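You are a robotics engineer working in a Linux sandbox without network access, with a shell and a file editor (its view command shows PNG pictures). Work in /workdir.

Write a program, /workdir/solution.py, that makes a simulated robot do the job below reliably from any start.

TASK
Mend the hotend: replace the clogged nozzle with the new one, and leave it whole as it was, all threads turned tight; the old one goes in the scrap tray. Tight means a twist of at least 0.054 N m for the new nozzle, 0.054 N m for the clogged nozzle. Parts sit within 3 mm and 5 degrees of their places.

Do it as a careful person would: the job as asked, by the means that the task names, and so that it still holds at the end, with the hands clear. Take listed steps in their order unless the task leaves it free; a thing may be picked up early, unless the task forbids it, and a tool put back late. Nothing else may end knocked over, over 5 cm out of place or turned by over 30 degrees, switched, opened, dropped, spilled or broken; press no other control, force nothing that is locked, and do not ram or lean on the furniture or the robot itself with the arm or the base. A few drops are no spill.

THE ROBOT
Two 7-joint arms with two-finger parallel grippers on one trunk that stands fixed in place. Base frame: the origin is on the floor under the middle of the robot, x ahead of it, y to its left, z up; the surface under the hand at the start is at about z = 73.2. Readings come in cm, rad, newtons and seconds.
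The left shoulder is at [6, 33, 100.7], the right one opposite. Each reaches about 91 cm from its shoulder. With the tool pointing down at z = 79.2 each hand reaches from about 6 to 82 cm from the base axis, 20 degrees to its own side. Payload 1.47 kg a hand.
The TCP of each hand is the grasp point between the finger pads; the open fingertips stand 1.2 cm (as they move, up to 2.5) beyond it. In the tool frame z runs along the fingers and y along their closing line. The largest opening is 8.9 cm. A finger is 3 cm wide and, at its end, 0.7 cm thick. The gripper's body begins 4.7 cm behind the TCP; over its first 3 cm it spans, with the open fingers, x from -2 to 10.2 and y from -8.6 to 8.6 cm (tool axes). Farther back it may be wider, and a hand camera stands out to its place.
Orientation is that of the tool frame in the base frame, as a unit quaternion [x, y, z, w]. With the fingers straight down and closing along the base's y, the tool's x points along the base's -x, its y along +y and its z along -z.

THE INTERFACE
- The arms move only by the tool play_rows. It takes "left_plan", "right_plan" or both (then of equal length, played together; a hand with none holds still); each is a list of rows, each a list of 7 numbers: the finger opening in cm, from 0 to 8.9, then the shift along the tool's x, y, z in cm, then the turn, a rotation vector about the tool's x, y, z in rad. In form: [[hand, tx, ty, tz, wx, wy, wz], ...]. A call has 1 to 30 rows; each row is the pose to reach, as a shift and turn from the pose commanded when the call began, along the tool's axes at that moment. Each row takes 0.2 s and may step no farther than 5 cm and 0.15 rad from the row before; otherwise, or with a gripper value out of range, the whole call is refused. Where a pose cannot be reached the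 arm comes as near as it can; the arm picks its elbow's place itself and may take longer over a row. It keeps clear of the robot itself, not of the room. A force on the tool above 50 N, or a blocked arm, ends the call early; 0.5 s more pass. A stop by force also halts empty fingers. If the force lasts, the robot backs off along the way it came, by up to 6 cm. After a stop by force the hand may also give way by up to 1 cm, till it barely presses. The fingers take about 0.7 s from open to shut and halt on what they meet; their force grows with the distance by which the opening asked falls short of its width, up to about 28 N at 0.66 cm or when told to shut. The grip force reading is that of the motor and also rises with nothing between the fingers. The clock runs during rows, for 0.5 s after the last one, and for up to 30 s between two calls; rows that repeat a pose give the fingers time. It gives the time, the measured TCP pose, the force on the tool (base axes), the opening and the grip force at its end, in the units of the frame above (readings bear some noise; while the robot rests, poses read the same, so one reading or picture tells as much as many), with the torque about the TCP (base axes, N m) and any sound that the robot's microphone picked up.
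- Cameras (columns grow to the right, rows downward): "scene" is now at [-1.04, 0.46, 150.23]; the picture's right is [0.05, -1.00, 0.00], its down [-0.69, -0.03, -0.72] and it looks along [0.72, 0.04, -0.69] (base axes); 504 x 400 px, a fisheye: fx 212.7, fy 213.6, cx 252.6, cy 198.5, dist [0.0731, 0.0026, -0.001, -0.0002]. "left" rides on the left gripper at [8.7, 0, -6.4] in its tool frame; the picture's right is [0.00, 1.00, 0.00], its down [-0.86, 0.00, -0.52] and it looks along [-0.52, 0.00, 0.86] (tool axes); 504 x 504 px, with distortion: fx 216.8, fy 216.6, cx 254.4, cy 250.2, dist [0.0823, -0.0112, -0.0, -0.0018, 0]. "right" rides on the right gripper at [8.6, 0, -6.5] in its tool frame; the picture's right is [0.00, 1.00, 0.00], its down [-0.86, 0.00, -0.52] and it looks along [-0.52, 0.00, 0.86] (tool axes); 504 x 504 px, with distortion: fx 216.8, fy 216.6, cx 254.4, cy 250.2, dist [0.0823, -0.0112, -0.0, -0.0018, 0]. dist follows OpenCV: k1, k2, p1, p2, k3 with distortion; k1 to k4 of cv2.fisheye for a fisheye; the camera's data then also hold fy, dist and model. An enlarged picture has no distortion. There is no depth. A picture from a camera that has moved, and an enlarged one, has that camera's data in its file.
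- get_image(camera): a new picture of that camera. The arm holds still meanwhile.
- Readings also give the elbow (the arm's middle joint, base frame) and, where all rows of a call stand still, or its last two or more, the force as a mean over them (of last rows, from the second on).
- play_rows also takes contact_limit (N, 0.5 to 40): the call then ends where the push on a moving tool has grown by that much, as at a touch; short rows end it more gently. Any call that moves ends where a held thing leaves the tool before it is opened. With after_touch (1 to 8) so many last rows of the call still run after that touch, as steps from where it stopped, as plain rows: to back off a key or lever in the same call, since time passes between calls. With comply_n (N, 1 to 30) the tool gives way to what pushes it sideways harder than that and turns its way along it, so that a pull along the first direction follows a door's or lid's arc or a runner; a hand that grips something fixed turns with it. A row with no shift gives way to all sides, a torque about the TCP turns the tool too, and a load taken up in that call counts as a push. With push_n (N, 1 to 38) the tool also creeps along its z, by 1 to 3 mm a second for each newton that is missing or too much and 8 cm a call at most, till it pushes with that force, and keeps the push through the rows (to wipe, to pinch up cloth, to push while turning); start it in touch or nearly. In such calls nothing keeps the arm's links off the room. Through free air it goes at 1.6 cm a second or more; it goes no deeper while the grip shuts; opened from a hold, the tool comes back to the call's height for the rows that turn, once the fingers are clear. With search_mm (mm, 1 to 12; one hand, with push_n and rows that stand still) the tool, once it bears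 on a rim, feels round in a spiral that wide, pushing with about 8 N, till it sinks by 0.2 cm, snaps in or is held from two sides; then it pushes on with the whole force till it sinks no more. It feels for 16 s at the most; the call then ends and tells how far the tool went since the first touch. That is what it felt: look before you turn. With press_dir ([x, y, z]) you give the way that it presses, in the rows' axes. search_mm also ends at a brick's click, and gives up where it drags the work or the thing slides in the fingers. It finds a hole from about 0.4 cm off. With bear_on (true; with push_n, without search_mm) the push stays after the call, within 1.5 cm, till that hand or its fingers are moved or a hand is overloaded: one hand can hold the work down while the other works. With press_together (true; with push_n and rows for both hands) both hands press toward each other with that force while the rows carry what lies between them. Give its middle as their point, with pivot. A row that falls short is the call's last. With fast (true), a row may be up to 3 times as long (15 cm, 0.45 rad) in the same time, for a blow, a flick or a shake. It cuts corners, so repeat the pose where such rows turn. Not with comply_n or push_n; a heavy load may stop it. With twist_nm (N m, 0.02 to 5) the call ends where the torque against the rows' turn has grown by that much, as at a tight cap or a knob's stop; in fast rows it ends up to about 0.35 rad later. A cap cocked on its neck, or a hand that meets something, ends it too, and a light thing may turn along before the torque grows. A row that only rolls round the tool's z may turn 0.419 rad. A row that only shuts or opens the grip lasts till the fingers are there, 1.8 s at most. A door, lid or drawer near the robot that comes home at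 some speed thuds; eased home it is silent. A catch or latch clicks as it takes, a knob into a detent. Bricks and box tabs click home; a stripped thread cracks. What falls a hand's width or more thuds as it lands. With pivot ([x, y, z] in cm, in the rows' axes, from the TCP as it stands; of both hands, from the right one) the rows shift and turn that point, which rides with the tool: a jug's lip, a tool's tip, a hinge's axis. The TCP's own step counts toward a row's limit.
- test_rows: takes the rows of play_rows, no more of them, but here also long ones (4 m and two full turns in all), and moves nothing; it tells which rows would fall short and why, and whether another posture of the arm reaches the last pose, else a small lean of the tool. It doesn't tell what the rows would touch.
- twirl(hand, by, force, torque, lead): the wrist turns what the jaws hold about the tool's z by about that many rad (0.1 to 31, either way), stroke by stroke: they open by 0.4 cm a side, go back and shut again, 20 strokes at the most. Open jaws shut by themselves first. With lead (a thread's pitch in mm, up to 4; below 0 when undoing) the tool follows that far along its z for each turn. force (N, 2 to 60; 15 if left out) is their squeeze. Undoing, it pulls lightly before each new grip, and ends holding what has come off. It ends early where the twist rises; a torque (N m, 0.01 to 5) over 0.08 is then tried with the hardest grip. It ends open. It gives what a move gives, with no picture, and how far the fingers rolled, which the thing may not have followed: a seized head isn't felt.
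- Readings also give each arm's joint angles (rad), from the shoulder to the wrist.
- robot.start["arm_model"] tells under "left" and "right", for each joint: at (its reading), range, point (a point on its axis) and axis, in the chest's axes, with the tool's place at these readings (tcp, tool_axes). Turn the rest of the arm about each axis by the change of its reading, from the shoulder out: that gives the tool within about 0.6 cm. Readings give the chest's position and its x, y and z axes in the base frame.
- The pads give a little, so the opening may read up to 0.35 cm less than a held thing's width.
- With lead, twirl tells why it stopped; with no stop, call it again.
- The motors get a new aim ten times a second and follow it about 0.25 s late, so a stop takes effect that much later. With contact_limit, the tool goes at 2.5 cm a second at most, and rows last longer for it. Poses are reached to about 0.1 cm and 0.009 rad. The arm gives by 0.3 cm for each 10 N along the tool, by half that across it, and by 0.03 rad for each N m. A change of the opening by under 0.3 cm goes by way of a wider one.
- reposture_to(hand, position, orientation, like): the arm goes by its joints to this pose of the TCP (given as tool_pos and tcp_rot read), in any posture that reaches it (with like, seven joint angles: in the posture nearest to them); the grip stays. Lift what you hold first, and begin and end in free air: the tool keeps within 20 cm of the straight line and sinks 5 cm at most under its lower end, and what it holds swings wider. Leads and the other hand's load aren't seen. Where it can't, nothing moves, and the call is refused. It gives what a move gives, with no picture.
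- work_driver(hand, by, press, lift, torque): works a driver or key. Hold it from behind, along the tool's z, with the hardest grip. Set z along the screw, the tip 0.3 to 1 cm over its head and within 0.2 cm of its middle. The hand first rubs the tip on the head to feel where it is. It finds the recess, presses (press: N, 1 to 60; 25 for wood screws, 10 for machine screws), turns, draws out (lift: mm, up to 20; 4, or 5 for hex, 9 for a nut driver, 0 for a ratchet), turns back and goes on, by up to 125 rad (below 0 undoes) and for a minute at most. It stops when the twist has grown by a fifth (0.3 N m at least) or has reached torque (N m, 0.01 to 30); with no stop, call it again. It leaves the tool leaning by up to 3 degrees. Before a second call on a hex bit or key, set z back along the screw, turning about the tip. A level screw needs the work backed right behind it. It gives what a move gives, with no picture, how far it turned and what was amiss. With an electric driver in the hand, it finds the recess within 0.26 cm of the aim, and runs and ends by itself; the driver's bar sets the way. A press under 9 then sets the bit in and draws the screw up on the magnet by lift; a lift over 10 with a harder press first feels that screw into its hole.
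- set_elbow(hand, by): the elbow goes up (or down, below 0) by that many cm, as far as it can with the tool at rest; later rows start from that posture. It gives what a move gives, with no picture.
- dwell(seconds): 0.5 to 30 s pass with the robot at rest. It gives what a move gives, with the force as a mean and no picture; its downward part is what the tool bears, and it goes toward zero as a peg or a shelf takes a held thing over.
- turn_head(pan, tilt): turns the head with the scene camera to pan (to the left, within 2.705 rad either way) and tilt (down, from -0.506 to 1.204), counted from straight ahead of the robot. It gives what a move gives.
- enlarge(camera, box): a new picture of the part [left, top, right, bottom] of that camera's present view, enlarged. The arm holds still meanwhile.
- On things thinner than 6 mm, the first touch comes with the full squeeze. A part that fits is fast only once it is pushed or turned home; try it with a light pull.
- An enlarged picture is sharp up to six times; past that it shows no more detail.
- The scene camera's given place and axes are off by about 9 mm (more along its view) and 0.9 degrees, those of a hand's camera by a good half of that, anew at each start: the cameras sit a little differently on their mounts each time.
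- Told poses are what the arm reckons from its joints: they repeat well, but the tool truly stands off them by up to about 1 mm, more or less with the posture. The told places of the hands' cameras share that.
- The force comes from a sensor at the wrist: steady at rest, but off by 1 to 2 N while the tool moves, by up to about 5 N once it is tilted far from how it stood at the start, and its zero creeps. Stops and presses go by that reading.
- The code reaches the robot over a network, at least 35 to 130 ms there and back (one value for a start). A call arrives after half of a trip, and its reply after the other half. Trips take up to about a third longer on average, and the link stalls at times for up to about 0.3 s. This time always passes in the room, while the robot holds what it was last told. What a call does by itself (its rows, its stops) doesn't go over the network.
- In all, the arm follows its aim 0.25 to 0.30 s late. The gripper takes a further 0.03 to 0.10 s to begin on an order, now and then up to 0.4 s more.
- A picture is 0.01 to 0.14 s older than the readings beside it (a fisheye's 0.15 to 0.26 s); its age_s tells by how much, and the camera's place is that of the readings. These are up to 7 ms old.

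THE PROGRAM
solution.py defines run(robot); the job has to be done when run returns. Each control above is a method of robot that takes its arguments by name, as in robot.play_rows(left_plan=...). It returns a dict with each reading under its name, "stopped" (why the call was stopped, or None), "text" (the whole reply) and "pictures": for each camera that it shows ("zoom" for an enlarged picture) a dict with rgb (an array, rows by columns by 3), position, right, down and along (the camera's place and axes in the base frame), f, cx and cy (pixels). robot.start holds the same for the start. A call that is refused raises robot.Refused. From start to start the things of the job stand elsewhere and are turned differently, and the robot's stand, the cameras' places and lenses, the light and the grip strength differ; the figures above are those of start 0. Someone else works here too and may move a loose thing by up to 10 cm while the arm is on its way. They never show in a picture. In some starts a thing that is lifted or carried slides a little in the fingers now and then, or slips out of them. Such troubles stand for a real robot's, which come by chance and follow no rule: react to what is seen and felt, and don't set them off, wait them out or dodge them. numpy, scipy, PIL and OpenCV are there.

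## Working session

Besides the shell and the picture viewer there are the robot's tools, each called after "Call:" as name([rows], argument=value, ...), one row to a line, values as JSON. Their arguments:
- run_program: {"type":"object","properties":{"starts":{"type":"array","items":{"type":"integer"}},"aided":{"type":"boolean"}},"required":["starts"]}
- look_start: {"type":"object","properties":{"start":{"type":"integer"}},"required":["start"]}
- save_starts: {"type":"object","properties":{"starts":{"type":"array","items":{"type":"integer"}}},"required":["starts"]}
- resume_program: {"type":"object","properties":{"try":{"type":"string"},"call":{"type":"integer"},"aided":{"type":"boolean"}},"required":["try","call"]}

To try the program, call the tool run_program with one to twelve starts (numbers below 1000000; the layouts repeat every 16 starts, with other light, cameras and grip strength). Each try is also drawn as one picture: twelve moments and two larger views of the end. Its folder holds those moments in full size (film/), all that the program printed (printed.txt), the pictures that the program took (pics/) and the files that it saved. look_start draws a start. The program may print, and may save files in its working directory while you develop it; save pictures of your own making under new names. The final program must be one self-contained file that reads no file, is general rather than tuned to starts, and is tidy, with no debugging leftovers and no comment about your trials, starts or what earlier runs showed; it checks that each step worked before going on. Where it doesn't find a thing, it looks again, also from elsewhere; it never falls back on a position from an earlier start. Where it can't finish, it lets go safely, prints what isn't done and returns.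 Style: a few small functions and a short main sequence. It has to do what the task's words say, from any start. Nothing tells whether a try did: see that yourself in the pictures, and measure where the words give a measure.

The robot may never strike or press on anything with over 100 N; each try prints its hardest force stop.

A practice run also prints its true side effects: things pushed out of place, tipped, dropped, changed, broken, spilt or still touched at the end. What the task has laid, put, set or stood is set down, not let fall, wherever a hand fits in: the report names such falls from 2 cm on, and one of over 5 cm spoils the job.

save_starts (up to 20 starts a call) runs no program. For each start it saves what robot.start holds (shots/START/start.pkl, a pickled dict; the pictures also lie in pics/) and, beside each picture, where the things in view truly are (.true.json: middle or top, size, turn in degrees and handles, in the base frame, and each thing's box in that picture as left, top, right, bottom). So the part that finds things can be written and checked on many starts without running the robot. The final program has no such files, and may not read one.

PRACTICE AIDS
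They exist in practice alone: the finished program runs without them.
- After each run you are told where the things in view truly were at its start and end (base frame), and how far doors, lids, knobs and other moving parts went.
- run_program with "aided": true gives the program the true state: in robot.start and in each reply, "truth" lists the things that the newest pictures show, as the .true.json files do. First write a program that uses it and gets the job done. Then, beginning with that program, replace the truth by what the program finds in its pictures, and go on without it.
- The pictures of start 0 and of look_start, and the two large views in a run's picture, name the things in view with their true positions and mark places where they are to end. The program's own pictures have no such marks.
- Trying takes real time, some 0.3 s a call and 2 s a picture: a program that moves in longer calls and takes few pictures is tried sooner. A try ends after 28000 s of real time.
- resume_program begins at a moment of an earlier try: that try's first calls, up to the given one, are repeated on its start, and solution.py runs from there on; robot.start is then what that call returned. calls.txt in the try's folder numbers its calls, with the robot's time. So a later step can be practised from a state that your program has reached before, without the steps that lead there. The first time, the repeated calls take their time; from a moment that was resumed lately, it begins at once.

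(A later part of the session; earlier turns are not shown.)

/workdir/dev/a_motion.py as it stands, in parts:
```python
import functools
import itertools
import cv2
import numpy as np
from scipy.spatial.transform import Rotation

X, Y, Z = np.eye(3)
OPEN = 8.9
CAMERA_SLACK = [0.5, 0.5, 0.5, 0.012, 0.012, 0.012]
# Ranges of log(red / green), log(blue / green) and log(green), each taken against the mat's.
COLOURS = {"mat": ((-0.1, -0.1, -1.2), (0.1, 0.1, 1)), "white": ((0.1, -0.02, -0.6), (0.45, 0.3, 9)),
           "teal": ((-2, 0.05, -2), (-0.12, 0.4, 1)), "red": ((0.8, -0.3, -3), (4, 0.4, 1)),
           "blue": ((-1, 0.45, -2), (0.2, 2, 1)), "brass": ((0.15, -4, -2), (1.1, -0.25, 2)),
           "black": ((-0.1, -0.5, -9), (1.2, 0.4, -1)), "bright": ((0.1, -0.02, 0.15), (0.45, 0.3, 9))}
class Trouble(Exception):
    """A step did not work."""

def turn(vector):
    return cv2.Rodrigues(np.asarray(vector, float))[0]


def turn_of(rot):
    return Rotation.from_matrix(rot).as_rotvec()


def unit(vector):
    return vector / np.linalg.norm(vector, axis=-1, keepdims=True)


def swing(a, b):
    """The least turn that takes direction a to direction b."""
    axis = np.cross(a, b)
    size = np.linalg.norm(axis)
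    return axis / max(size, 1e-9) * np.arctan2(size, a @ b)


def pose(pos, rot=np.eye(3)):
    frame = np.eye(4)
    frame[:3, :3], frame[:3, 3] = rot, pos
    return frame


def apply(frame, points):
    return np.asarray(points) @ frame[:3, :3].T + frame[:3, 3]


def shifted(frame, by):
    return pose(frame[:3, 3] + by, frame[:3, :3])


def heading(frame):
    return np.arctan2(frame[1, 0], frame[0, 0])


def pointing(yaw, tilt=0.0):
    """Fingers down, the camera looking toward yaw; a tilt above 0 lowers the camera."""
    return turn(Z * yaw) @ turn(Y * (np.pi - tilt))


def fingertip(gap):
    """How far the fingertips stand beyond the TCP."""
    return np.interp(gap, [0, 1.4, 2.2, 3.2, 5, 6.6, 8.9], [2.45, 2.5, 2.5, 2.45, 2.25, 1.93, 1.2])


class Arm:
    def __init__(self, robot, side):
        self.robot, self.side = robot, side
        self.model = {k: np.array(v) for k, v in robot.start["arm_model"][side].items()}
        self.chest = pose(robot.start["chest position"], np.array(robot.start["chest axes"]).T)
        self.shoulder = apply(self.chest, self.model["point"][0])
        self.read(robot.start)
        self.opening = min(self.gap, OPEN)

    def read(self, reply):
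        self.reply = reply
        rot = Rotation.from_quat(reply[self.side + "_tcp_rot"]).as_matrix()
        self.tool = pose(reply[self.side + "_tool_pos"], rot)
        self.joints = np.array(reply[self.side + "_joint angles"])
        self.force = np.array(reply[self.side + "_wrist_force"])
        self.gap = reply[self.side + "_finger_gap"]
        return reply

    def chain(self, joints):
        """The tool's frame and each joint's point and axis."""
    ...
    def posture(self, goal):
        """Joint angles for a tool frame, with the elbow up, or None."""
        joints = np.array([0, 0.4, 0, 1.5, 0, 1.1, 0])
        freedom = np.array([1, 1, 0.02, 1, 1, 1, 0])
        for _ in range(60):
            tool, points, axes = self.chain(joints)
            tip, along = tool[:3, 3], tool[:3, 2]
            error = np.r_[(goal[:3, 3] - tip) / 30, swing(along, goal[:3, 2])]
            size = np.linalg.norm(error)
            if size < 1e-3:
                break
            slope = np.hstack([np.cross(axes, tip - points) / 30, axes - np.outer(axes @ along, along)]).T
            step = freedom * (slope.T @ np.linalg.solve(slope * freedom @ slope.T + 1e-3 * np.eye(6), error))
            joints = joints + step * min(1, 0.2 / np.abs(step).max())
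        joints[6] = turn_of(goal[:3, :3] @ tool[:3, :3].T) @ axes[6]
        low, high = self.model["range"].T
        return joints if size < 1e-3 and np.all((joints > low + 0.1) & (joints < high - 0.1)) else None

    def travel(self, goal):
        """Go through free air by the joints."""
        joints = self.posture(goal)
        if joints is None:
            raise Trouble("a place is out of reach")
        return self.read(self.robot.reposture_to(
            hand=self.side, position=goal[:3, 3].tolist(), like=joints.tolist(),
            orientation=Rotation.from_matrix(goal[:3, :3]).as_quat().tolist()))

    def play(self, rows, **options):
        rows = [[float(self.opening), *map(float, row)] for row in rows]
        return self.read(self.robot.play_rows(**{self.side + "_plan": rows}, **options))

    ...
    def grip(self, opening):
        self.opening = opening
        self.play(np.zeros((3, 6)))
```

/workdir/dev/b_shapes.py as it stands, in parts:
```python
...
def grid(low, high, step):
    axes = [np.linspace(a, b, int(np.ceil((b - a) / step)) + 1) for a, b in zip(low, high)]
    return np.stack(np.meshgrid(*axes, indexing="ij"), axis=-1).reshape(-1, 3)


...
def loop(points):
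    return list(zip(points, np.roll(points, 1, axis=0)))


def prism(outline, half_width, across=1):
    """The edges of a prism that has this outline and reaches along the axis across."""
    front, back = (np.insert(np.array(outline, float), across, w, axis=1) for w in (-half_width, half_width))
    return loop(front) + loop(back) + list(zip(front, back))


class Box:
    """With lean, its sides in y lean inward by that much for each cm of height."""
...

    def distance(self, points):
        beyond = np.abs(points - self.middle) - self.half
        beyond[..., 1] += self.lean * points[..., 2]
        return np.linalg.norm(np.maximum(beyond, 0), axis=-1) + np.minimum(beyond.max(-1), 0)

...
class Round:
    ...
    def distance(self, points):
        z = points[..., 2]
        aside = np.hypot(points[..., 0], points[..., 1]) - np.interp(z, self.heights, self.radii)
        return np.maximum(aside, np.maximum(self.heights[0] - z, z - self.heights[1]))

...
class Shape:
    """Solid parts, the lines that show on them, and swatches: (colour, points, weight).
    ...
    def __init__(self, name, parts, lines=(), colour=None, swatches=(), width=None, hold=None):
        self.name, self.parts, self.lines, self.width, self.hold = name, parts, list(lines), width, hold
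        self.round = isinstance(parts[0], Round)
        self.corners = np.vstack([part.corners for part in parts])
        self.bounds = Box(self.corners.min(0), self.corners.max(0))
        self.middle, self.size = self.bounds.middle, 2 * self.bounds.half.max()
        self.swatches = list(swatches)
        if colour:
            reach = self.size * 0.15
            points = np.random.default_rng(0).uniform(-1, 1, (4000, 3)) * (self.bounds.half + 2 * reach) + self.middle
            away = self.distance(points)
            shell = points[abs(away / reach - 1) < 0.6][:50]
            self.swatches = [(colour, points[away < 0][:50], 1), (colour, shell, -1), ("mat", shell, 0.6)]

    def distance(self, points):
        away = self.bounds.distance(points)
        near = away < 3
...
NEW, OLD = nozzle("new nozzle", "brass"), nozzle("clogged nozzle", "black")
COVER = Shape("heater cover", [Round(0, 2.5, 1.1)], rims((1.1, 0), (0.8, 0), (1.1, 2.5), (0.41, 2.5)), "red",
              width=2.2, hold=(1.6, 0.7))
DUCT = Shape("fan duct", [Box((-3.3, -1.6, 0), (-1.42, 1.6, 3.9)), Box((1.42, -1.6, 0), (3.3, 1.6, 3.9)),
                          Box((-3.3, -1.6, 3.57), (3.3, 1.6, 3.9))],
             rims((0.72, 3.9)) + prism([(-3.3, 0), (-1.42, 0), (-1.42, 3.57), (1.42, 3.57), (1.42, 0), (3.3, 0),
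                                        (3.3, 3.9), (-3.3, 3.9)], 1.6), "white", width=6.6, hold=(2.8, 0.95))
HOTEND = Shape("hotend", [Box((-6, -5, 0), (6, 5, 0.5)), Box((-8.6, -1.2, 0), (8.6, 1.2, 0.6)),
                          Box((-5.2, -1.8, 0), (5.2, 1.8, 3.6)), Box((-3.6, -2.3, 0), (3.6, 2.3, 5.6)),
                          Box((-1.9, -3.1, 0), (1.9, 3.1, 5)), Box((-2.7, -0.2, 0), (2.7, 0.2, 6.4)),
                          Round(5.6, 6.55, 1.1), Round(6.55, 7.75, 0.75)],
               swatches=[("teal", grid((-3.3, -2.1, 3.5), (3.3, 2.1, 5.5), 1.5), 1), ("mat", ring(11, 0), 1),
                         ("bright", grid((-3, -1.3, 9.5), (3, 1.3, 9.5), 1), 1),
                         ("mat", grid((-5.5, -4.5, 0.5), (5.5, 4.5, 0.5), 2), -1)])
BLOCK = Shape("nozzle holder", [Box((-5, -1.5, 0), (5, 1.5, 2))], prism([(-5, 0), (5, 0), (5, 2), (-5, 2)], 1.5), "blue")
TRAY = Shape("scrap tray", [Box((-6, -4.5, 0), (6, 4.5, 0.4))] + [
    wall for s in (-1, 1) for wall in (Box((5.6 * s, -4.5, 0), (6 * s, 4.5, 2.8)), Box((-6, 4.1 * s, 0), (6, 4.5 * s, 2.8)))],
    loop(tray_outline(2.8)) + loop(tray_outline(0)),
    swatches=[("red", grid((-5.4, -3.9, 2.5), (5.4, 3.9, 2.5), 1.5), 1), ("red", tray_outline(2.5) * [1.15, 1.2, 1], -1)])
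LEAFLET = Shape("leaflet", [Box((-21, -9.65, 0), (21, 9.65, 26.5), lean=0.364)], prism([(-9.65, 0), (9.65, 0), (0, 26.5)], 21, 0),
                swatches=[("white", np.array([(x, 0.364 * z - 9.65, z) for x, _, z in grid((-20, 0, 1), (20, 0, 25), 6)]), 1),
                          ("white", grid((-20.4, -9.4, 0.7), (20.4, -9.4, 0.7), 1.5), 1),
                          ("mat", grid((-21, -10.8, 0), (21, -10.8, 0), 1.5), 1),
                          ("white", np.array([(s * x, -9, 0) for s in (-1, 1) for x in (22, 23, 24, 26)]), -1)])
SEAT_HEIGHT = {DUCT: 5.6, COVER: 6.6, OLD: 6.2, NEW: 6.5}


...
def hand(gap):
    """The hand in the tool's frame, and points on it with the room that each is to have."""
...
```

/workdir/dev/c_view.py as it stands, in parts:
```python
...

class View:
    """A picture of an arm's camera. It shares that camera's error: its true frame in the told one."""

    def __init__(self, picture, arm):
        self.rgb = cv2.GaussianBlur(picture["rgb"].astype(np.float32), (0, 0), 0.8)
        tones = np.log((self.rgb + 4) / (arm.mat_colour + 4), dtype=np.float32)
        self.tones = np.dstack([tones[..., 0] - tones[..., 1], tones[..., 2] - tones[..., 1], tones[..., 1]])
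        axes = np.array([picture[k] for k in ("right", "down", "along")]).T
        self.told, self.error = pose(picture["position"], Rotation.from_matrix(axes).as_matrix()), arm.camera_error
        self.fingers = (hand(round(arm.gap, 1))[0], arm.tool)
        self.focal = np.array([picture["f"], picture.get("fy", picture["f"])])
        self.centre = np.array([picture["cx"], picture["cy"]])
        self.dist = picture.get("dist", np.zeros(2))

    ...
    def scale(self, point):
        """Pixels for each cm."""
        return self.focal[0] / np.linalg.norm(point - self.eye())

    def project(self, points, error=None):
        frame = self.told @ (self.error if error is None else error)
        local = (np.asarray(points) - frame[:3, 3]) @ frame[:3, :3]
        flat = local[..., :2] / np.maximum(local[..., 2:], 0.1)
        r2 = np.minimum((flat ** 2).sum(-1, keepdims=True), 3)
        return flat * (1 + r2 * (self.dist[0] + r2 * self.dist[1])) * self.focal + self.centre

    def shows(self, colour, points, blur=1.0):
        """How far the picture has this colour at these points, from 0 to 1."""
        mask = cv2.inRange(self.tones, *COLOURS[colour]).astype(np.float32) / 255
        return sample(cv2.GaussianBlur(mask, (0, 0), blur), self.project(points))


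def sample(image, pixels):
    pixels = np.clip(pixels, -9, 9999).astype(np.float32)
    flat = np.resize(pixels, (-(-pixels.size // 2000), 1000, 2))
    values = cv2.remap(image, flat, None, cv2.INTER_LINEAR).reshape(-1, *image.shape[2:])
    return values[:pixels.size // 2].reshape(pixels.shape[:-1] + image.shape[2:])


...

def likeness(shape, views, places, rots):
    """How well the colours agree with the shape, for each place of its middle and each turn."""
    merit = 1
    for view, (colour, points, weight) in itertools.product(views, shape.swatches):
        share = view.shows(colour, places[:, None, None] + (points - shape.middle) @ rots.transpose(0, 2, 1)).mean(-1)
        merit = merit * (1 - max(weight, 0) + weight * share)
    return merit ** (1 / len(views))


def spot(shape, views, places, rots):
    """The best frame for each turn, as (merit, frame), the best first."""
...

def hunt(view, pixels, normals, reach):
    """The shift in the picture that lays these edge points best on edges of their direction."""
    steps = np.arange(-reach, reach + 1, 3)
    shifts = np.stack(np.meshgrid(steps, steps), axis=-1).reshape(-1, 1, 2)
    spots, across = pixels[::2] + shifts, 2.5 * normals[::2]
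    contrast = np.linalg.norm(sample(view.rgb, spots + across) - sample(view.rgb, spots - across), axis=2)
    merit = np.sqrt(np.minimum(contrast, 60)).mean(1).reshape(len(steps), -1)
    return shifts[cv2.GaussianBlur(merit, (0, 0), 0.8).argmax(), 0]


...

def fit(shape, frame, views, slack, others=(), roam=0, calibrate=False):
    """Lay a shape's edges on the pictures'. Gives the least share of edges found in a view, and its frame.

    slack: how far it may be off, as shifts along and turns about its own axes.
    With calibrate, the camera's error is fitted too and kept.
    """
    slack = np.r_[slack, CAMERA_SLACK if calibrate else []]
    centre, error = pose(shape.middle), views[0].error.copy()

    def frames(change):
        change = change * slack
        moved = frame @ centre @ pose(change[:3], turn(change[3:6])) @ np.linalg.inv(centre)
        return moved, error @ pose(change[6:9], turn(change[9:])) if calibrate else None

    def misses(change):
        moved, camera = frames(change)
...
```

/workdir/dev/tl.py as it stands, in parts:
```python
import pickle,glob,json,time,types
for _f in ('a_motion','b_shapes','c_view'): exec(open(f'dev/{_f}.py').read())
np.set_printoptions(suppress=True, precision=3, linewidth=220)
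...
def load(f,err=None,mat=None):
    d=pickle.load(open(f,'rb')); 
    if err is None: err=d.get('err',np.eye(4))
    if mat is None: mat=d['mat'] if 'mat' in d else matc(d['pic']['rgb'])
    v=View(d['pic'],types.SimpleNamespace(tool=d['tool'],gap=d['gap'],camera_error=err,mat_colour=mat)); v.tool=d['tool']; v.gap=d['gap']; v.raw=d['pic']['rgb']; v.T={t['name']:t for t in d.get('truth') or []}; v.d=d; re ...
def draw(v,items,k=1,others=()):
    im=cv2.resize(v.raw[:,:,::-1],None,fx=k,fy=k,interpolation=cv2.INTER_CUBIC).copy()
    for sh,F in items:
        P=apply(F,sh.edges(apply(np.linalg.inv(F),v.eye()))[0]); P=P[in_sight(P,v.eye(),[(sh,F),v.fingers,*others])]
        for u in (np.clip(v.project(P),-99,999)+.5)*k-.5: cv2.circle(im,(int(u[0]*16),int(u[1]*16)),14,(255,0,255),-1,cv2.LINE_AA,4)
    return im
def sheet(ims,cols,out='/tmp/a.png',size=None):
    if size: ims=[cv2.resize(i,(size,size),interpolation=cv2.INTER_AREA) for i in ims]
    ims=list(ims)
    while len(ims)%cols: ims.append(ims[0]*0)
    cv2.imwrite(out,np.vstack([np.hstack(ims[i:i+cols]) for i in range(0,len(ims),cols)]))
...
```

```bash
cd /workdir; python3 - <<'E'
s=open('dev/a_motion.py').read()
s=s.replace("OPEN = 8.9\n","""OPEN, TABLE, HOVER = 8.9, 73.2, 6.0
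YAWS = np.radians(np.arange(-180, 180, 15))
# How far a fit may shift along and turn about x, y and z.
ON_TABLE, LEVEL, FREE = [1, 1, 0, 0, 0, 0.15], [0.3, 0.3, 0.3, 0, 0, 0.15], [0.3, 0.3, 0.3, 0.2, 0.2, 0.2]
STEADY, SLID = [0.05, 0.02, 0.05, 0, 0, 0], [0.3, 0.02, 0.5, 0, 0.3, 0]
""")
s=s.replace('''def turn(vector):''','''def inverse(frame):
    return np.linalg.inv(frame)


def turn(vector):''') if 0 else s
s=s.replace("import numpy as np\n","import numpy as np\nfrom numpy.linalg import inv, norm\n").replace("np.linalg.inv(","inv(").replace("np.linalg.norm(","norm(")
s=s.replace('''def heading(frame):''','''def apart(a, b):
    """The distance and the angle between two frames."""
    return norm(a[:3, 3] - b[:3, 3]), norm(turn_of(a[:3, :3].T @ b[:3, :3]))


def heading(frame):''')
s=s.replace('''        self.opening = min(self.gap, OPEN)
''','''        self.opening = OPEN
        self.mount = inv(self.tool) @ camera_frame(robot.start["pictures"][side])
        self.camera_error, self.mat_colour, self.lens = np.eye(4), None, None
''')
s=s.replace('''        self.reply = reply
''','')
s=s.replace('''        self.force = np.array(reply[self.side + "_wrist_force"])
''','')
s=s.replace('''        return joints if size < 1e-3 and np.all((joints > low + 0.1) & (joints < high - 0.1)) else None
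''','''        within = np.all((joints > low + 0.1) & (joints < high - 0.1)) and joints[3] > 0.35
        return joints if size < 1e-3 and within else None
''')
i=s.index('    def travel(self'); j=s.index('    def play(self')
s=s[:i]+'''    def travel(self, goal, joints):
        self.read(self.robot.reposture_to(hand=self.side, position=goal[:3, 3].tolist(), like=joints.tolist(),
                                          orientation=Rotation.from_matrix(goal[:3, :3]).as_quat().tolist()))

'''+s[j:]
s+='''
    def settle(self, goal):
        for _ in range(3):
            miss, angle = apart(self.tool, goal)
            if (miss < 0.025 and angle < 0.006) or self.move(goal, contact_limit=5):
                return

    def twirl(self, by, **options):
        """Gives how far the fingers rolled and why they stopped."""
        reply = self.read(self.robot.twirl(hand=self.side, by=by, force=30, lead=float(np.sign(by)), **options))
        return abs(reply["fingers rolled"]), reply["stopped"] or ""

    def look(self, target=None, width=None):
        """The camera's whole picture, or an enlarged one of so many cm round the target."""
        if target is None:
            picture = self.robot.get_image(camera=self.side)["pictures"][self.side]
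            if self.lens is None:
                red, green, blue = picture["rgb"].astype(float).transpose(2, 0, 1)
                self.mat_colour = np.median(picture["rgb"][(green > 1.05 * red) & (green > blue) & (green > 50)], axis=0)
                self.lens = View(picture, self)
            return View(picture, self)
        target = apply(self.lens.told @ inv(self.tool @ self.mount), target)
        side = int(np.clip(width * self.lens.scale(target), 84, 400))
        left, top = np.clip(self.lens.project(target) - side / 2, 0, len(self.lens.rgb) - side).astype(int).tolist()
        return View(self.robot.enlarge(camera=self.side, box=[left, top, left + side, top + side])["pictures"]["zoom"], self)
'''
open('dev/a_motion.py','w').write(s)

s=open('dev/b_shapes.py').read().replace("np.linalg.inv(","inv(").replace("np.linalg.norm(","norm(")
i=s.index("        if colour:\n"); j=s.index("    def distance(self, points):\n        away")
s=s[:i]+'''        if colour:
            dice, reach = np.random.default_rng(0), self.size * 0.15
            inside = np.vstack([(dice.dirichlet(np.full(len(p.corners), 1 / len(p.corners)), 50 // len(parts)) @ p.corners)
                                for p in parts])
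            around = dice.uniform(-1, 1, (2000, 3)) * (self.bounds.half + 2 * reach) + self.middle
            around = around[abs(self.distance(around) / reach - 1) < 0.6][:40]
            self.swatches = [(colour, inside, 1), (colour, around, -0.6), ("mat", around, 0.6)]

'''+s[j:]
s=s.replace("Box((-5, -1.5, 0), (5, 1.5, 2))], prism([(-5, 0), (5, 0), (5, 2), (-5, 2)], 1.5)","Box((-5, -1.8, 0), (5, 1.8, 2))], prism([(-5, 0), (5, 0), (5, 2), (-5, 2)], 1.8)")
i=s.index("LEAFLET = "); j=s.index("SEAT_HEIGHT")
s=s[:i]+'''LEAFLET = Shape("leaflet", [Box((-21, -15, 0), (21, 15, 26.5), lean=0.566)],
                loop(np.array([(-21, -15, 0), (21, -15, 0), (21, 0, 26.5), (-21, 0, 26.5)])),
                swatches=[("white", np.array([(x, 0.566 * z - 15, z) for x, _, z in grid((-20, 0, 1), (20, 0, 25), 6)]), 1),
                          ("white", grid((-20, -14.3, 1.2), (20, -14.3, 1.2), 2), 1),
                          ("mat", grid((-21, -16.5, 0), (21, -16.5, 0), 2), 1),
                          ("white", np.array([(s * x, -14.7, 0) for s in (-1, 1) for x in (22, 23, 24, 26)]), -1)])
IDLE_HAND = Shape("other hand", [Box((-8, -10, -35), (11, 10, 3))])
'''+s[j:]
s=s.replace("SEAT_HEIGHT = {DUCT: 5.6, COVER: 6.6, OLD: 6.2, NEW: 6.5}\n","""# For each part: the height of its seat over the table (the new nozzle's before it is turned), how far over
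# the seat it may first catch, how near the seat it must come, and the push that seats it.
SEATS = {DUCT: (5.6, 0.7, 0.3, 14), COVER: (6.6, 2.3, 0.35, 6), OLD: (6.2, 0, 0, 0), NEW: (6.5, 1.3, 0.7, 3)}
""")
open('dev/b_shapes.py','w').write(s)

s=open('dev/c_view.py').read().replace("np.linalg.inv(","inv(").replace("np.linalg.norm(","norm(")
s=s.replace('''class View:''','''def camera_frame(picture):
    axes = np.array([picture[k] for k in ("right", "down", "along")]).T
    return pose(picture["position"], Rotation.from_matrix(axes).as_matrix())


class View:''')
s=s.replace('''        axes = np.array([picture[k] for k in ("right", "down", "along")]).T
        self.told, self.error = pose(picture["position"], Rotation.from_matrix(axes).as_matrix()), arm.camera_error
        self.fingers = (hand(round(arm.gap, 1))[0], arm.tool)
''','''        self.told, self.error = camera_frame(picture), arm.camera_error
        self.tool = self.told @ inv(arm.mount)
        self.fingers = (hand(round(arm.gap, 1))[0], self.tool)
''')
s=s.replace('''    def shows(self, colour, points, blur=1.0):
        """How far the picture has this colour at these points, from 0 to 1."""
        mask = cv2.inRange(self.tones, *COLOURS[colour]).astype(np.float32) / 255
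        return sample(cv2.GaussianBlur(mask, (0, 0), blur), self.project(points))
''','''    def mask(self, colour):
        return cv2.inRange(self.tones, *COLOURS[colour]).astype(np.float32) / 255

    def shows(self, colour, points, blur=1.0):
        """How far the picture has this colour at these points, from 0 to 1."""
        return sample(cv2.GaussianBlur(self.mask(colour), (0, 0), blur), self.project(points))
''')
i=s.index("def likeness("); j=s.index("def hunt(")
s=s[:i]+'''def spot(shape, views, places, rots, floor=-np.inf):
    """By colour, the best frame for each turn, with its middle at one of the places: (merit, frame), best first."""
    colour, blur = shape.swatches[0][0], shape.bounds.half.min() / 2
    merit = np.min([v.shows(colour, places, np.clip(blur * v.scale(places.mean(0)), 1, 12)) for v in views], axis=0)
    places = places[np.argsort(-merit)[:np.clip(np.sum(merit > 0.25 * merit.max()), 1, 2500)]]
    merit = 1.0 * (places[:, 2:] + ((shape.corners - shape.middle) @ rots[:, 2].T).min(0) > floor)
    for view, (colour, points, weight) in itertools.product(views, shape.swatches):
        share = view.shows(colour, places[:, None, None] + (points - shape.middle) @ rots.transpose(0, 2, 1)).mean(-1)
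        merit *= (1 - max(weight, 0) + weight * share) ** (1 / len(views))
    found = [(m.max(), pose(places[m.argmax()] - rot @ shape.middle, rot)) for m, rot in zip(merit.T, rots)]
    return sorted(found, key=lambda item: -item[0])


def overlap(shape, frame, view):
    """How well the shape's outline matches the patch of its colour, from 0 to 1."""
    mask = view.mask(shape.swatches[0][0])
    drawn = np.zeros_like(mask)
    for part in shape.parts:
        cv2.fillConvexPoly(drawn, cv2.convexHull(np.rint(view.project(apply(frame, part.corners))).astype(np.int32)), 1)
    near = cv2.blur(drawn, (int(0.6 * shape.size * view.scale(frame[:3, 3])) + 1,) * 2) > 1e-4
    return (drawn * mask).sum() / (np.maximum(drawn, mask * near).sum() + 1)


'''+s[j:]
s=s.replace("def fit(shape, frame, views, slack, others=(), roam=0, calibrate=False):","def fit(shape, frame, views, slack, others=(), roam=0, axes=np.eye(3), calibrate=False):")
s=s.replace("as shifts along and turns about its own axes.\n    With calibrate, the camera's error is fitted too and kept.","as shifts along and turns about the axes. others: things that may hide it.\n    roam: how many pixels it may be off. With calibrate, the camera's error is fitted too and kept.")
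s=s.replace("centre, error = pose(shape.middle), views[0].error.copy()","centre, error = pose(apply(frame, shape.middle), axes), views[0].error.copy()")
s=s.replace("moved = frame @ centre @ pose(change[:3], turn(change[3:6])) @ inv(centre)","moved = centre @ pose(change[:3], turn(change[3:6])) @ inv(centre) @ frame")
s+='''

def best_fit(shape, starts, views, slacks, **options):
    """The best of the fits from several frames. Earlier frames and slacks have the benefit of the doubt."""
    fits = []
    for (i, start), (j, slack) in itertools.product(enumerate(starts), enumerate(slacks)):
        share, frame = fit(shape, start, views, slack, **options)
        merit = share * np.mean([overlap(shape, frame, view) for view in views])
        fits.append((merit * 0.9 ** (min(i, 1) + j), merit, frame))
    return max(fits, key=lambda item: item[0])[1:]
'''
open('dev/c_view.py','w').write(s)
E
cat > dev/d_plan.py <<'E'


# Ways to look at, grasp and place things: lists of (cost, tool frame).

def rests(shape):
    """The turns in which a thing may rest."""
    spins = np.array([turn(Z * yaw) for yaw in YAWS])
    if shape.hold is None:
        return np.array([turn(Z * yaw) for yaw in np.radians(np.arange(0, 360 if shape is LEAFLET else 180, 6))])
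    if shape.round:
        return np.array([np.eye(3), *(spins @ turn(X * np.pi / 2)), *[turn(X * np.pi)] * (shape is COVER)])
    return np.vstack([spins[:12], spins @ turn(X * np.pi / 2), spins[:12] @ turn(X * np.pi)])


def viewpoints(target, reach, mount):
    ways = itertools.product(YAWS[::2], (0, -0.3, 0.3, -0.6), (1, 1.3, 1.7))
    return [(abs(tilt) + far, pose(target - pointing(yaw, tilt) @ apply(mount, Z * reach * far), pointing(yaw, tilt)))
            for yaw, tilt, far in ways]


def grasps(shape, frame):
    """Each with a level closing line, and as nearly from above the thing's top as may be."""
    axis, (height, depth) = frame[:3, 2], shape.hold
    across = np.cross(axis, Z) if shape.round else frame[:3, 0]
    yaws = np.arctan2(across[1], across[0]) + np.array([-0.5, 0.5]) * np.pi
    options = []
    for yaw, tilt, aside in itertools.product(YAWS if shape.round and abs(axis[2]) > 0.97 else yaws,
                                              np.radians([0, -10, 10, -20, 20, -30, 30, -45, -60]),
                                              (0, -0.4, 0.4, -0.8, 0.8, -1.1, 1.1)):
        rot = pointing(yaw, tilt)
        tool = pose(apply(frame, Z * height) - rot @ (aside, 0, fingertip(shape.width) - depth), rot)
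        options.append((2 * tilt ** 2 + 2 * np.arccos(np.clip(-rot[:, 2] @ axis, -1, 1)) ** 2 + abs(aside), tool))
    return options


def squared(shape, held):
    """A thing's frame in the tool's, once the pads have squared and centred it."""
    axis, point = held[:3, 2 if shape.round else 0], Z * shape.hold[0]
    rot = turn(swing(axis, unit(axis * ((1, 0, 1) if shape.round else Y)))) @ held[:3, :3]
    return pose(apply(held, point) * (1, 0, 1) - rot @ point, rot)


def placings(shape, held, places, spins, leans):
    """Each of the three lists holds (cost, value). Spin is the thing's heading, lean its angle from upright."""
    upright = np.arctan2(-held[0, 2], -held[2, 2])
    own = heading(pointing(0, upright) @ held[:3, :3])
    options = []
    for (spin_cost, spin), (lean_cost, lean) in itertools.product(spins, leans):
        rot = pointing(spin - own, upright + lean)
        frame = pose(np.zeros(3), rot) @ held
        foot = np.r_[apply(frame, shape.middle)[:2], apply(frame, shape.corners)[:, 2].min()]
        if rot[2, 2] < -0.15:
            options += [(cost + spin_cost + lean_cost, pose(place - foot, rot)) for cost, place in places]
    return options
E
cat > dev/e_bench.py <<'E'


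class Bench:
    """What is known of the bench, and the working arm's moves over it."""

    def __init__(self, robot):
        self.arm, self.idle = Arm(robot, "left"), Arm(robot, "right")
        self.table, self.things, self.seats = TABLE, {}, {}
        self.load = self.held = None
        self.mat = self.space = None

    # Moving among the things.

    def others(self, *spared):
        return [item for item in self.things.items() if item[0] not in spared]

    def room(self, tool, gap, spared=None, floor=0.0):
        """The room that the hand has to spare; below 0 it may touch. With a floor, its load counts too."""
        _, points, needed = hand(round(gap, 1))
        if floor and self.load:
            points = np.vstack([points, apply(self.held, self.load.corners[::3])])
            needed = np.r_[needed, np.zeros(len(points) - len(needed))]
        points = apply(tool, points)
        over_table = (points[:, 2] - needed).min() - self.table - floor
        return over_table if over_table < 0 else (distance(self.others(spared), points) - needed).min()

    def choose(self, options, gaps=(), spared=None, test=None):
        """The cheapest tool frame within reach, or None. With gaps it lies among the things, else in free air."""
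        best, least = None, np.inf
        options = [(cost + 0.04 * apart(tool, self.arm.tool)[1], tool) for cost, tool in options]
        for cost, tool in sorted(options, key=lambda option: option[0]):
            if cost > least:
                break
            room = min((self.room(tool, gap, spared) for gap in gaps), default=9)
            free = shifted(tool, Z * HOVER * bool(gaps))
            if room < 0 or self.room(free, max(gaps, default=self.arm.gap), spared, floor=4) < 0.8:
                continue
            cost += 0.5 * max(0.8 - room, 0)
            if cost < least and all(self.arm.posture(f) is not None for f in (tool, free)) and (not test or test(tool)):
                best, least = tool, cost
        return best

    def clear(self, start, end):
        """Whether the hand and the forearm have room all the way between two postures."""
        for joints in np.linspace(start, end, int(np.abs(end - start).max() / 0.08) + 3)[1:-1]:
            tool, points, _ = self.arm.chain(joints)
            forearm = np.linspace(points[3], points[4], 6)
            if self.room(tool, self.arm.gap, floor=3) < 0.3 or distance(self.others(), forearm).min() < 7:
                return False
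        return True

    def go(self, goal):
        """Travel through free air, by way of higher places if need be."""
        if goal is None:
            raise Trouble("there is no room for the hand within its reach")
        arm = self.arm
        stops = [shifted(frame, (Z + 0.4 * unit((arm.shoulder - frame[:3, 3]) * (1, 1, 0))) * rise)
                 for rise in (5, 12, 22) for frame in (arm.tool, goal)]
        *stops, end = [stop for stop in ((frame, arm.posture(frame)) for frame in stops + [goal]) if stop[1] is not None]
        for route in (r + (end,) for count in range(3) for r in itertools.permutations(stops, count)):
            postures = [arm.joints] + [joints for _, joints in route]
            if all(map(self.clear, postures, postures[1:])):
                for stop in route:
                    arm.travel(*stop)
                    self.check_load()
                return
        raise Trouble("there is no free way for the arm")

    def move(self, goal, **options):
        stopped = self.arm.move(goal, **options)
        self.check_load()
        return stopped

    def check_load(self):
        if self.load and self.arm.gap < self.load.width - 0.45:
            lost, self.load = self.load, None
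            raise Trouble(f"the {lost.name} slipped out of the fingers")

    def rise(self):
        """Go straight up till the hand and its load are in free air."""
        for by in np.arange(0, 13.0):
            goal = shifted(self.arm.tool, Z * by)
            if self.room(goal, self.arm.gap, floor=4) > 1.2:
                break
        if by:
            self.move(goal, step=0.8)

    # Finding things.

    def sight(self, shape, views):
        """Where on the mat the thing most seems to be in any of these views: (merit, frame)."""
        margin, step = (18, 1.5) if shape is LEAFLET else (0, min(0.6, shape.size / 10))
        places = grid(self.mat.min(0) - (margin, margin, 0), self.mat.max(0) + (margin, margin, 0), step)
        places[:, 2] = self.table + shape.middle[2]
        return max((spot(shape, [view], places, rests(shape))[0] for view in views), key=lambda found: found[0])

    def map_mat(self, views):
        """Note the points of the mat, and the free space round each."""
        places = grid((10, -70, self.table), (110, 70, self.table), 1)
        seen = np.max([view.shows("mat", places) for view in views], axis=0).reshape(101, 141) > 0.7
        labels = cv2.connectedComponents(seen.astype(np.uint8), connectivity=4)[1]
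        if not labels.any():
            raise Trouble("the mat is not in sight")
        mat = labels == np.bincount(labels[labels > 0]).argmax()
        self.mat, self.space = places[mat.ravel()], cv2.distanceTransform(mat.astype(np.uint8), cv2.DIST_L2, 5)[mat]

    def look_at(self, target, reach, width=None, unlike=()):
        """A view of the target from a side that is not that of the given views."""
        def suits(tool):
            eye = apply(tool, self.arm.mount[:3, 3])
            return (all(unit(eye - target) @ unit(view.eye() - target) < 0.8 for view in unlike)
                    and distance(fixed, target + unit(eye - target) * np.arange(3, 16.0)[:, None]).min() > 0.8)

        fixed = self.others(DUCT, COVER, OLD, NEW, TRAY)
        self.go(self.choose(viewpoints(target, reach, self.arm.mount), test=suits))
        return self.arm.look(target, width) if width else self.arm.look()

    def guesses(self, shape):
        """Where a thing may be: where it was last, then what wider views from several sides suggest."""
        if shape in self.things:
            yield self.things[shape]
        self.things.pop(shape, None)
        middle, views = self.things[HOTEND][:3, 3], []
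        for _ in range(3):
            views.append(self.look_at(middle, 38, unlike=views))
            merit, frame = self.sight(shape, [views[-1], self.idle.look(middle, 70)])
            if merit > 0.04:
                yield frame

    def locate(self, shape):
        """Find a loose thing's frame in two close views."""
        if not self.load and self.arm.opening < OPEN:
            self.arm.grip(OPEN)
        for guess in self.guesses(shape):
            middle, views = apply(guess, shape.middle), []
            for _ in range(2):
                views.append(self.look_at(middle, 14 + shape.size, shape.size + 7, views))
            places = grid((*middle[:2] - 4, self.table), (*middle[:2] + 4, self.table + 11), shape.size / 14)
            starts = [guess] + [frame for _, frame in spot(shape, views, places, rests(shape), self.table - 0.4)[:4]]
            merit, frame = best_fit(shape, starts, views, (LEVEL, FREE), others=self.others(shape), roam=15)
            if merit > 0.12:
                self.things[shape] = frame
                return frame
        raise Trouble(f"the {shape.name} is not to be found")

    def still_there(self, shape):
        frame = self.things[shape]
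        view = self.arm.look(apply(frame, shape.middle), shape.size + 5)
        merit, now = best_fit(shape, [frame], [view], [ON_TABLE], others=self.others(shape), roam=9)
        return merit > 0.08 and apart(frame, now)[0] < 0.2 + shape.size / 25

    def look_in_hand(self):
        """See how the load lies in the fingers."""
        shape = self.load
        view = self.arm.look(apply(self.arm.tool @ self.held, shape.middle), shape.size + 3.5)
        places = apply(view.tool, grid((-2.5, 0, 0), (2.5, 0, 5), 0.2))
        rots = np.array([view.tool[:3, :3] @ turn(Y * a) @ self.held[:3, :3] for a in np.arange(-1.2, 1.3, 0.2)])
        starts = [view.tool @ self.held] + [frame for _, frame in spot(shape, [view], places, rots)[:2]]
        merit, frame = best_fit(shape, starts, [view], (STEADY, SLID), axes=view.tool[:3, :3], roam=9)
        if merit > 0.12:
            self.held = inv(view.tool) @ frame
E
cat > dev/f_steps.py <<'E'


# Places for a held thing: each gives the tool frames that put it there.

def on_table(bench, shape, held):
    free = np.minimum(bench.space, distance(bench.others(shape), bench.mat + Z) - 1)
    costs = 0.1 * np.maximum(11 - free, 0) + 0.01 * norm(bench.mat - bench.things[HOTEND][:3, 3], axis=1)
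    places = []
    for _ in range(6):
        best = costs.argmin()
        places.append((costs[best], np.r_[bench.mat[best, :2], bench.table]))
        costs[norm(bench.mat - bench.mat[best], axis=1) < 6] = np.inf
    return placings(shape, held, places, [(0, yaw) for yaw in YAWS[::2]], [(0, 0), (5, np.pi / 2), (5, -np.pi / 2)])


def in_tray(bench, shape, held):
    places = [(0.1 * norm(p), apply(bench.things[TRAY], p + 0.4 * Z)) for p in grid((-2.5, -1, 0), (2.5, 1, 0), 2.4)]
    leans = [(lean ** 2, lean) for lean in np.radians(np.arange(-105, 106, 15))]
    return placings(shape, held, places, [(0, yaw) for yaw in YAWS[::2]], leans)


def on_seat(bench, shape, held):
    seat = bench.seats[shape]
    spins = [(0.2 * abs(by) * (shape is not NEW), heading(seat) + by) for by in (YAWS if shape.round else (0, np.pi))]
    return placings(shape, held, [(0, seat[:3, 3])] + [(1, seat[:3, 3] + 0.4 * Z)] * (shape is NEW), spins, [(0, 0)])


def is_seated(bench, shape, frame, within=0.25):
    seat = bench.seats[shape]
    return apart(frame, seat)[0] < within and frame[2, 2] > np.cos(0.07)


# The steps.

def survey(bench):
    """Raise both hands, find the hotend, choose the arm, true up its camera and find the other things."""
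    arms = bench.arm, bench.idle
    for arm in arms:
        for place in (arm.tool[0, 3], 0.9 * arm.tool[1, 3], 122), (45, 21 * np.sign(arm.shoulder[1]), 128):
            arm.move(pose(place, pointing(0)), step=4)
    for tilt in (0, 0.3, -0.3):
        for arm in arms * bool(tilt):
            arm.move(pose(arm.tool[:3, 3], pointing(0, tilt)))
        wide = [arm.look() for arm in arms]
        bench.map_mat(wide)
        merit, hotend = bench.sight(HOTEND, wide)
        if merit > 0.04:
            break
    else:
        raise Trouble("the hotend is not to be found")
    leaflet = bench.sight(LEAFLET, wide)[1]
    if norm(arms[0].shoulder - hotend[:3, 3]) - 0.3 * norm(arms[0].shoulder - leaflet[:3, 3]) > \
            norm(arms[1].shoulder - hotend[:3, 3]) - 0.3 * norm(arms[1].shoulder - leaflet[:3, 3]):
        bench.idle, bench.arm = arms
        wide.reverse()
    close = [arm.look(hotend[:3, 3], 70) for arm in (bench.arm, bench.idle)]
    bench.things = {HOTEND: hotend, LEAFLET: leaflet, IDLE_HAND: bench.idle.tool}
    calibrate(bench, shifted(bench.sight(HOTEND, close[:1])[1], Z * SEATS[DUCT][0]))
    for shape, view in (LEAFLET, wide[0]), (BLOCK, close[0]), (TRAY, close[0]):
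        share, frame = fit(shape, bench.sight(shape, [view])[1], [view], ON_TABLE, roam=6)
        if share > 0.3:
            bench.things[shape] = frame
    merit, frame = bench.sight(NEW, close)
    if merit > 0.04:
        bench.things[NEW] = frame


def calibrate(bench, duct):
    """Views of the duct from all round give both its frame and the camera's true place on the hand."""
    arm, views = bench.arm, []
    bench.things[DUCT] = duct
    home = np.arctan2(*(arm.shoulder - duct[:3, 3])[1::-1])
    for yaw, tilt in np.radians([(135, 0), (90, 20), (45, 0), (-45, 0), (-90, 20), (-135, 0)]):
        tool = bench.choose([(0, pose(duct[:3, 3] + Z * (8 + 6 * tilt), pointing(home + yaw, tilt)))])
        if tool is not None:
            bench.go(tool)
            views.append(arm.look(apply(duct, DUCT.middle), 13))
    if len(views) < 3:
        raise Trouble("the hotend is out of reach")
    for by in (0, 0.3, -0.3):
        arm.camera_error[:] = np.eye(4)
        share, frame = fit(DUCT, duct @ pose(np.zeros(3), turn(Z * by)), views, [1, 1, 1, 0, 0, 0.1], roam=90, calibrate=True)
        if share > 0.4:
            break
    else:
        raise Trouble("the fan duct is not as it should be")
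    hotend = shifted(frame, -Z * SEATS[DUCT][0])
    bench.table, bench.things[HOTEND] = hotend[2, 3], hotend
    bench.seats = {shape: shifted(hotend, Z * seat[0]) for shape, seat in SEATS.items()}
    bench.things.update({shape: bench.seats[shape] for shape in (DUCT, COVER, OLD)})


def reach_for(bench, shape, grasp):
    """Bring the open fingers round a thing, unless it has been moved."""
    arm = bench.arm
    arm.grip(min(shape.width + 1.8, OPEN))
    bench.go(None if grasp is None else shifted(grasp, Z * HOVER))
    if not bench.still_there(shape):
        raise Trouble(f"the {shape.name} has moved")
    arm.move(shifted(grasp, Z * 0.5), step=0.5, contact_limit=4)
    if apart(arm.tool, grasp)[0] < 0.8:
        arm.move(grasp, step=0.15, contact_limit=3)
    if apart(arm.tool, grasp)[0] > 0.3:
        raise Trouble(f"the fingers met something on the way to the {shape.name}")


def take(bench, shape, place):
    """Grasp a located thing so that it can go to the place, and lift it. Gives the place that the grasp suits."""
    arm, frame = bench.arm, bench.things[shape]
    gaps, mounted = (shape.width, min(shape.width + 1.8, OPEN)), is_seated(bench, shape, frame, 0.45)
    for place in place, on_table:
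        grasp = bench.choose(grasps(shape, frame), gaps, shape, lambda tool: bench.choose(
            place(bench, shape, squared(shape, inv(tool) @ frame)), gaps, shape) is not None)
        if grasp is not None:
            break
    reach_for(bench, shape, grasp)
    arm.grip(0)
    if abs(arm.gap - shape.width) > 0.35:
        raise Trouble(f"the fingers missed the {shape.name}")
    held = squared(shape, inv(arm.tool) @ frame)
    if shape is OLD and mounted:
        unscrew(bench)
    bench.load, bench.held = shape, held
    del bench.things[shape]
    if mounted and shape in (DUCT, COVER):
        bench.look_in_hand()
        bench.seats[shape] = arm.tool @ bench.held
    bench.move(shifted(arm.tool, Z * HOVER), step=0.6)
    return place


def unscrew(bench):
    for _ in range(5):
        why = bench.arm.twirl(-25)[1]
        if "come off" in why:
            return
        if "nothing" in why:
            break
    raise Trouble("the clogged nozzle did not come off its thread")


def put(bench, place):
    """Take the load to the place, feel it home and let go."""
    arm, shape = bench.arm, bench.load
    gaps = shape.width, min(shape.width + 1.8, OPEN)
    _, catch, near, push = SEATS[shape] if place is on_seat else (0, 0.5, 0.6, 2.5)
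    for _ in range(4):
        if place is in_tray:
            bench.locate(TRAY)
        goal = bench.choose(place(bench, shape, bench.held), gaps)
        bench.go(None if goal is None else shifted(goal, Z * HOVER))
        if place is not in_tray or bench.still_there(TRAY):
            break
    else:
        raise Trouble("the scrap tray does not stay in its place")
    target, height = goal @ bench.held, catch
    for count, aside in enumerate(FEELERS if place is on_seat else FEELERS[:1]):
        if count % 4 == 0 and shape is not OLD:
            bench.look_in_hand()
        goal = shifted(target @ inv(bench.held), turn(Z * heading(goal)) @ aside)
        if not bench.move(shifted(goal, Z * (height + 0.3)), step=0.5, contact_limit=push + 2):
            arm.settle(shifted(goal, Z * (height + 0.3)))
            bench.move(shifted(goal, -Z * 0.8), step=0.15, contact_limit=push)
        height = arm.tool[2, 3] - goal[2, 3]
        if height < near:
            return let_go(bench)
        bench.move(shifted(arm.tool, Z * 0.3))
    raise Trouble(f"the {shape.name} does not go down into its place")


def let_go(bench):
    arm, shape = bench.arm, bench.load
    bench.things[shape], bench.load = arm.tool @ bench.held, None
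    arm.grip(min(shape.width + 1.8, OPEN))
    bench.move(shifted(arm.tool, Z * HOVER), step=1)


def back_off(bench):
    """After a mishap, get the hand empty and into free air."""
    if not bench.load:
        bench.arm.grip(min(bench.arm.gap + 1.8, OPEN))
    bench.rise()
    if bench.load:
        put(bench, on_table)


def bring(bench, shape, place):
    """Move a thing to a place, unless a look shows that it is there. Tells whether it was."""
    frame = bench.locate(shape)
    middle = apply(frame, shape.middle)
    if place is on_table:
        there = HOTEND.distance(apply(inv(bench.things[HOTEND]), middle[None]))[0] > shape.size / 2 + 1
    elif place is in_tray:
        there = TRAY in bench.things and np.all(abs(apply(inv(bench.things[TRAY]), middle)) < (5.5, 4, 2.8))
    else:
        there = is_seated(bench, shape, frame)
    if not there:
        if place is in_tray and TRAY not in bench.things:
            bench.locate(TRAY)
        put(bench, take(bench, shape, place))
    return there


def tighten(bench):
    """Turn the new nozzle in till the twist rises. Tells whether it did."""
    arm, rolled = bench.arm, 0
    upright = [option for option in grasps(NEW, bench.seats[NEW]) if option[0] < 0.01]
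    reach_for(bench, NEW, bench.choose(upright, (NEW.width, NEW.width + 1.8), NEW))
    for _ in range(4):
        by, why = arm.twirl(30, torque=TORQUE)
        rolled += by
        if why:
            break
    if "torque asked for" not in why:
        raise Trouble("the new nozzle does not get tight")
    bench.things[NEW] = bench.seats[OLD]
    back_off(bench)
    return True


def insist(bench, step, *arguments):
    """Repeat a step till it tells that its end is reached."""
    for _ in range(8):
        try:
            if step(bench, *arguments):
                return
        except (Trouble, bench.arm.robot.Refused) as trouble:
            print(f"Trying again: {trouble}.")
            with contextlib.suppress(Trouble, bench.arm.robot.Refused):
                back_off(bench)
            if bench.load:
                break
    raise Trouble("it would not work")


STEPS = [("take off the fan duct", bring, DUCT, on_table), ("take off the heater cover", bring, COVER, on_table),
         ("put the clogged nozzle in the scrap tray", bring, OLD, in_tray), ("set in the new nozzle", bring, NEW, on_seat),
         ("tighten the new nozzle", tighten), ("refit the heater cover", bring, COVER, on_seat),
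         ("refit the fan duct", bring, DUCT, on_seat)]


def run(robot):
    bench, left = Bench(robot), list(STEPS)
    try:
        survey(bench)
        while left:
            insist(bench, *left[0][1:])
            left.pop(0)
        print("The hotend is mended.")
    except (Trouble, robot.Refused) as trouble:
        print(f"Stopped: {trouble}. Not done: {'; '.join(step[0] for step in left)}.")
E
python3 - <<'E'
s=open('/workdir/dev/a_motion.py').read()
s=s.replace("import functools","import contextlib\nimport functools")
s=s.replace("YAWS = np","TORQUE = 0.08\nFEELERS = 0.07 * np.array([(0, 0, 0), (1, 0, 0), (-1, 0, 0), (0, 1, 0), (0, -1, 0), (2, 0, 0), (-2, 0, 0), (1.3, 1.5, 0),\n                           (-1.3, -1.5, 0), (1.3, -1.5, 0), (-1.3, 1.5, 0), (3.2, 0, 0), (-3.2, 0, 0)])\nYAWS = np")
open('/workdir/dev/a_motion.py','w').write(s)
E
cat > dev/z_dev.py <<'E'


import pickle, time, os
np.set_printoptions(suppress=True, precision=2, linewidth=200)
DBG = dict(n=0, calls=0, truth={}, bench=None, clock=0)
def _wrap(owner, name, after=None, before=None):
    old = owner[name] if isinstance(owner, dict) else getattr(owner, name)
    def new(*a, **k):
        if before: before(*a, **k)
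        t = time.process_time(); r = old(*a, **k); DBG['dt'] = time.process_time() - t
        if after: after(r, *a, **k)
        return r
    if isinstance(owner, dict): owner[name] = new
    else: setattr(owner, name, new)
def log(*a): print('[%d %.0f]' % (DBG['calls'], DBG['clock']), *a)
class Spy:
    def __init__(s, robot): s.r = robot
    def __getattr__(s, k):
        f = getattr(s.r, k)
        if k in ('start', 'Refused'): return f
        def g(**kw):
            DBG['calls'] += 1
            r = f(**kw); DBG['clock'] = r.get('clock', DBG['clock']); DBG['last'] = r
            if 'clock' in r: DBG['read'] = r
            for t in r.get('truth') or []: DBG['truth'][t['name']] = t
            if k in ('get_image', 'enlarge'): DBG['pic'] = list(r['pictures'].values())[0]
            if k == 'twirl' or r.get('stopped'):
                side = DBG['bench'].arm.side
                log('   ', k, kw.get('contact_limit', ''), 'stopped:', r.get('stopped'), r.get('fingers rolled', ''), 'z', r[side + '_tool_pos'][2], 'F', r[side + '_wrist_force'], 'gap', r[side + '_finger_gap'])
            return r
        return g
def _looked(v, arm, *a):
    DBG['n'] += 1; v.n = DBG['n']; b = DBG['bench']
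    pickle.dump(dict(pic=DBG['pic'], tool=v.tool, mount=arm.mount, gap=arm.gap, err=arm.camera_error.copy(), mat=arm.mat_colour, truth=DBG['last'].get('truth'), side=arm.side,
        things={s.name: f for s, f in b.things.items()}, table=b.table), open('v%03d.pkl' % v.n, 'wb'))
_wrap(Arm, 'look', _looked)
def _err(shape, F):
    t = DBG['truth'].get(shape.name)
    return (apply(F, shape.middle) - t['centre'], t.get('tilt')) if t and 'centre' in t else ''
def _best(r, shape, starts, views, slacks, **k):
    m, F = r; kind = 'hand' if 'axes' in k else 'fit'
    extra = apply(inv(views[0].tool) @ F, Z * shape.hold[0]) if kind == 'hand' else ''
    log(' ', kind, shape.name, 'v', [v.n for v in views], 'merit %.2f' % m, 'at', F[:3, 3], 'axis', F[:3, 2], 'hd %.0f' % np.degrees(heading(F)), 'shift', apply(F, shape.middle) - apply(starts[0], shape.middle), extra, 'err', _err(shape, F), '%.1fs' % DBG['dt'])
    pickle.dump((shape.name, starts, [v.n for v in views], F, m), open('f%03d.pkl' % views[-1].n, 'wb'))
_wrap(globals(), 'best_fit', _best)
_wrap(Bench, 'sight', lambda r, b, shape, views: log('  sight', shape.name, [v.n for v in views], '%.2f' % r[0], r[1][:3, 3], '%.0f' % np.degrees(heading(r[1])), '%.1fs' % DBG['dt']))
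_wrap(globals(), 'fit', lambda r, shape, *a, **k: log('  fit', shape.name, '%.2f' % r[0], r[1][:3, 3], '%.1f' % np.degrees(heading(r[1]))) if k.get('calibrate') or k.get('roam') == 6 else None)
def _ori(T): return 'yaw %.0f tilt %.0f' % (np.degrees(np.arctan2(-T[0, 1], T[1, 1]) * 1), np.degrees(np.arcsin(-T[2, 0])))
_wrap(globals(), 'reach_for', before=lambda b, s, g: log('reach', s.name, None if g is None else (g[:3, 3], _ori(g), 'room %.2f' % b.room(g, s.width + 1.8, s))))
_wrap(globals(), 'let_go', before=lambda b: log('let go', b.load.name, (b.arm.tool @ b.held)[:3, 3], _ori(b.arm.tool)))
_wrap(Bench, 'choose', lambda r, *a, **k: log('  slow choose %.1fs' % DBG['dt']) if DBG['dt'] > 3 else None)
_wrap(Bench, '__init__', lambda r, b, robot: DBG.update(bench=b))
_wrap(globals(), 'insist', before=lambda b, step, *a: log('=====', step.__name__, *[getattr(x, 'name', None) or x.__name__ for x in a]))
_run = run
def run(robot):
    _run(Spy(robot)); log('end')
E
cat > dev/build.sh <<'E'
#!/bin/sh
cd /workdir; cat dev/a_motion.py dev/b_shapes.py dev/c_view.py dev/d_plan.py dev/e_bench.py dev/f_steps.py > solution.py
[ "$1" = final ] || cat dev/z_dev.py $1 >> solution.py
python3 -c "import solution" && wc -l solution.py
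E
chmod +x dev/build.sh; dev/build.sh
python3 - <<'E'
s=open('/workdir/dev/tl.py').read()
s=s.replace("('a_motion','b_shapes','c_view')","('a_motion','b_shapes','c_view','d_plan','e_bench','f_steps')")
s=s.replace("types.SimpleNamespace(tool=d['tool'],","types.SimpleNamespace(mount=inv(d['tool'])@camera_frame(d['pic']),")
s+="""SH={s.name:s for s in (NEW,OLD,COVER,DUCT,HOTEND,BLOCK,TRAY,LEAFLET,IDLE_HAND)}
def vw(run,n):
    v=load(f'runs/{run}/v{n:03d}.pkl'); v.things={SH[k]:f for k,f in v.d['things'].items()}; return v
def fitpic(run,n):
    name,starts,ns,F,m=pickle.load(open(f'runs/{run}/f{n:03d}.pkl','rb')); out=[]
    for k in ns:
        v=vw(run,k); im=draw(v,[(SH[name],F)],others=[(s,f) for s,f in v.things.items() if s.name!=name]); cv2.putText(im,f'{run} {k} {m:.2f}',(4,18),0,.6,(0,255,255),2); out.append(im)
    return out
"""
open('/workdir/dev/tl.py','w').write(s)
E
cat > dev/fp.py <<'E'
import sys; exec(open('dev/tl.py').read())
ims=[]; run=None
for a in sys.argv[3:]:
    if '_' in a: run=a
    elif a[0]=='v': ims.append(vw(run,int(a[1:])).raw[:,:,::-1].copy())
    else: ims+=fitpic(run,int(a))
sheet(ims,int(sys.argv[1]),size=int(sys.argv[2]))
E
```

```text
1008 solution.py
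```

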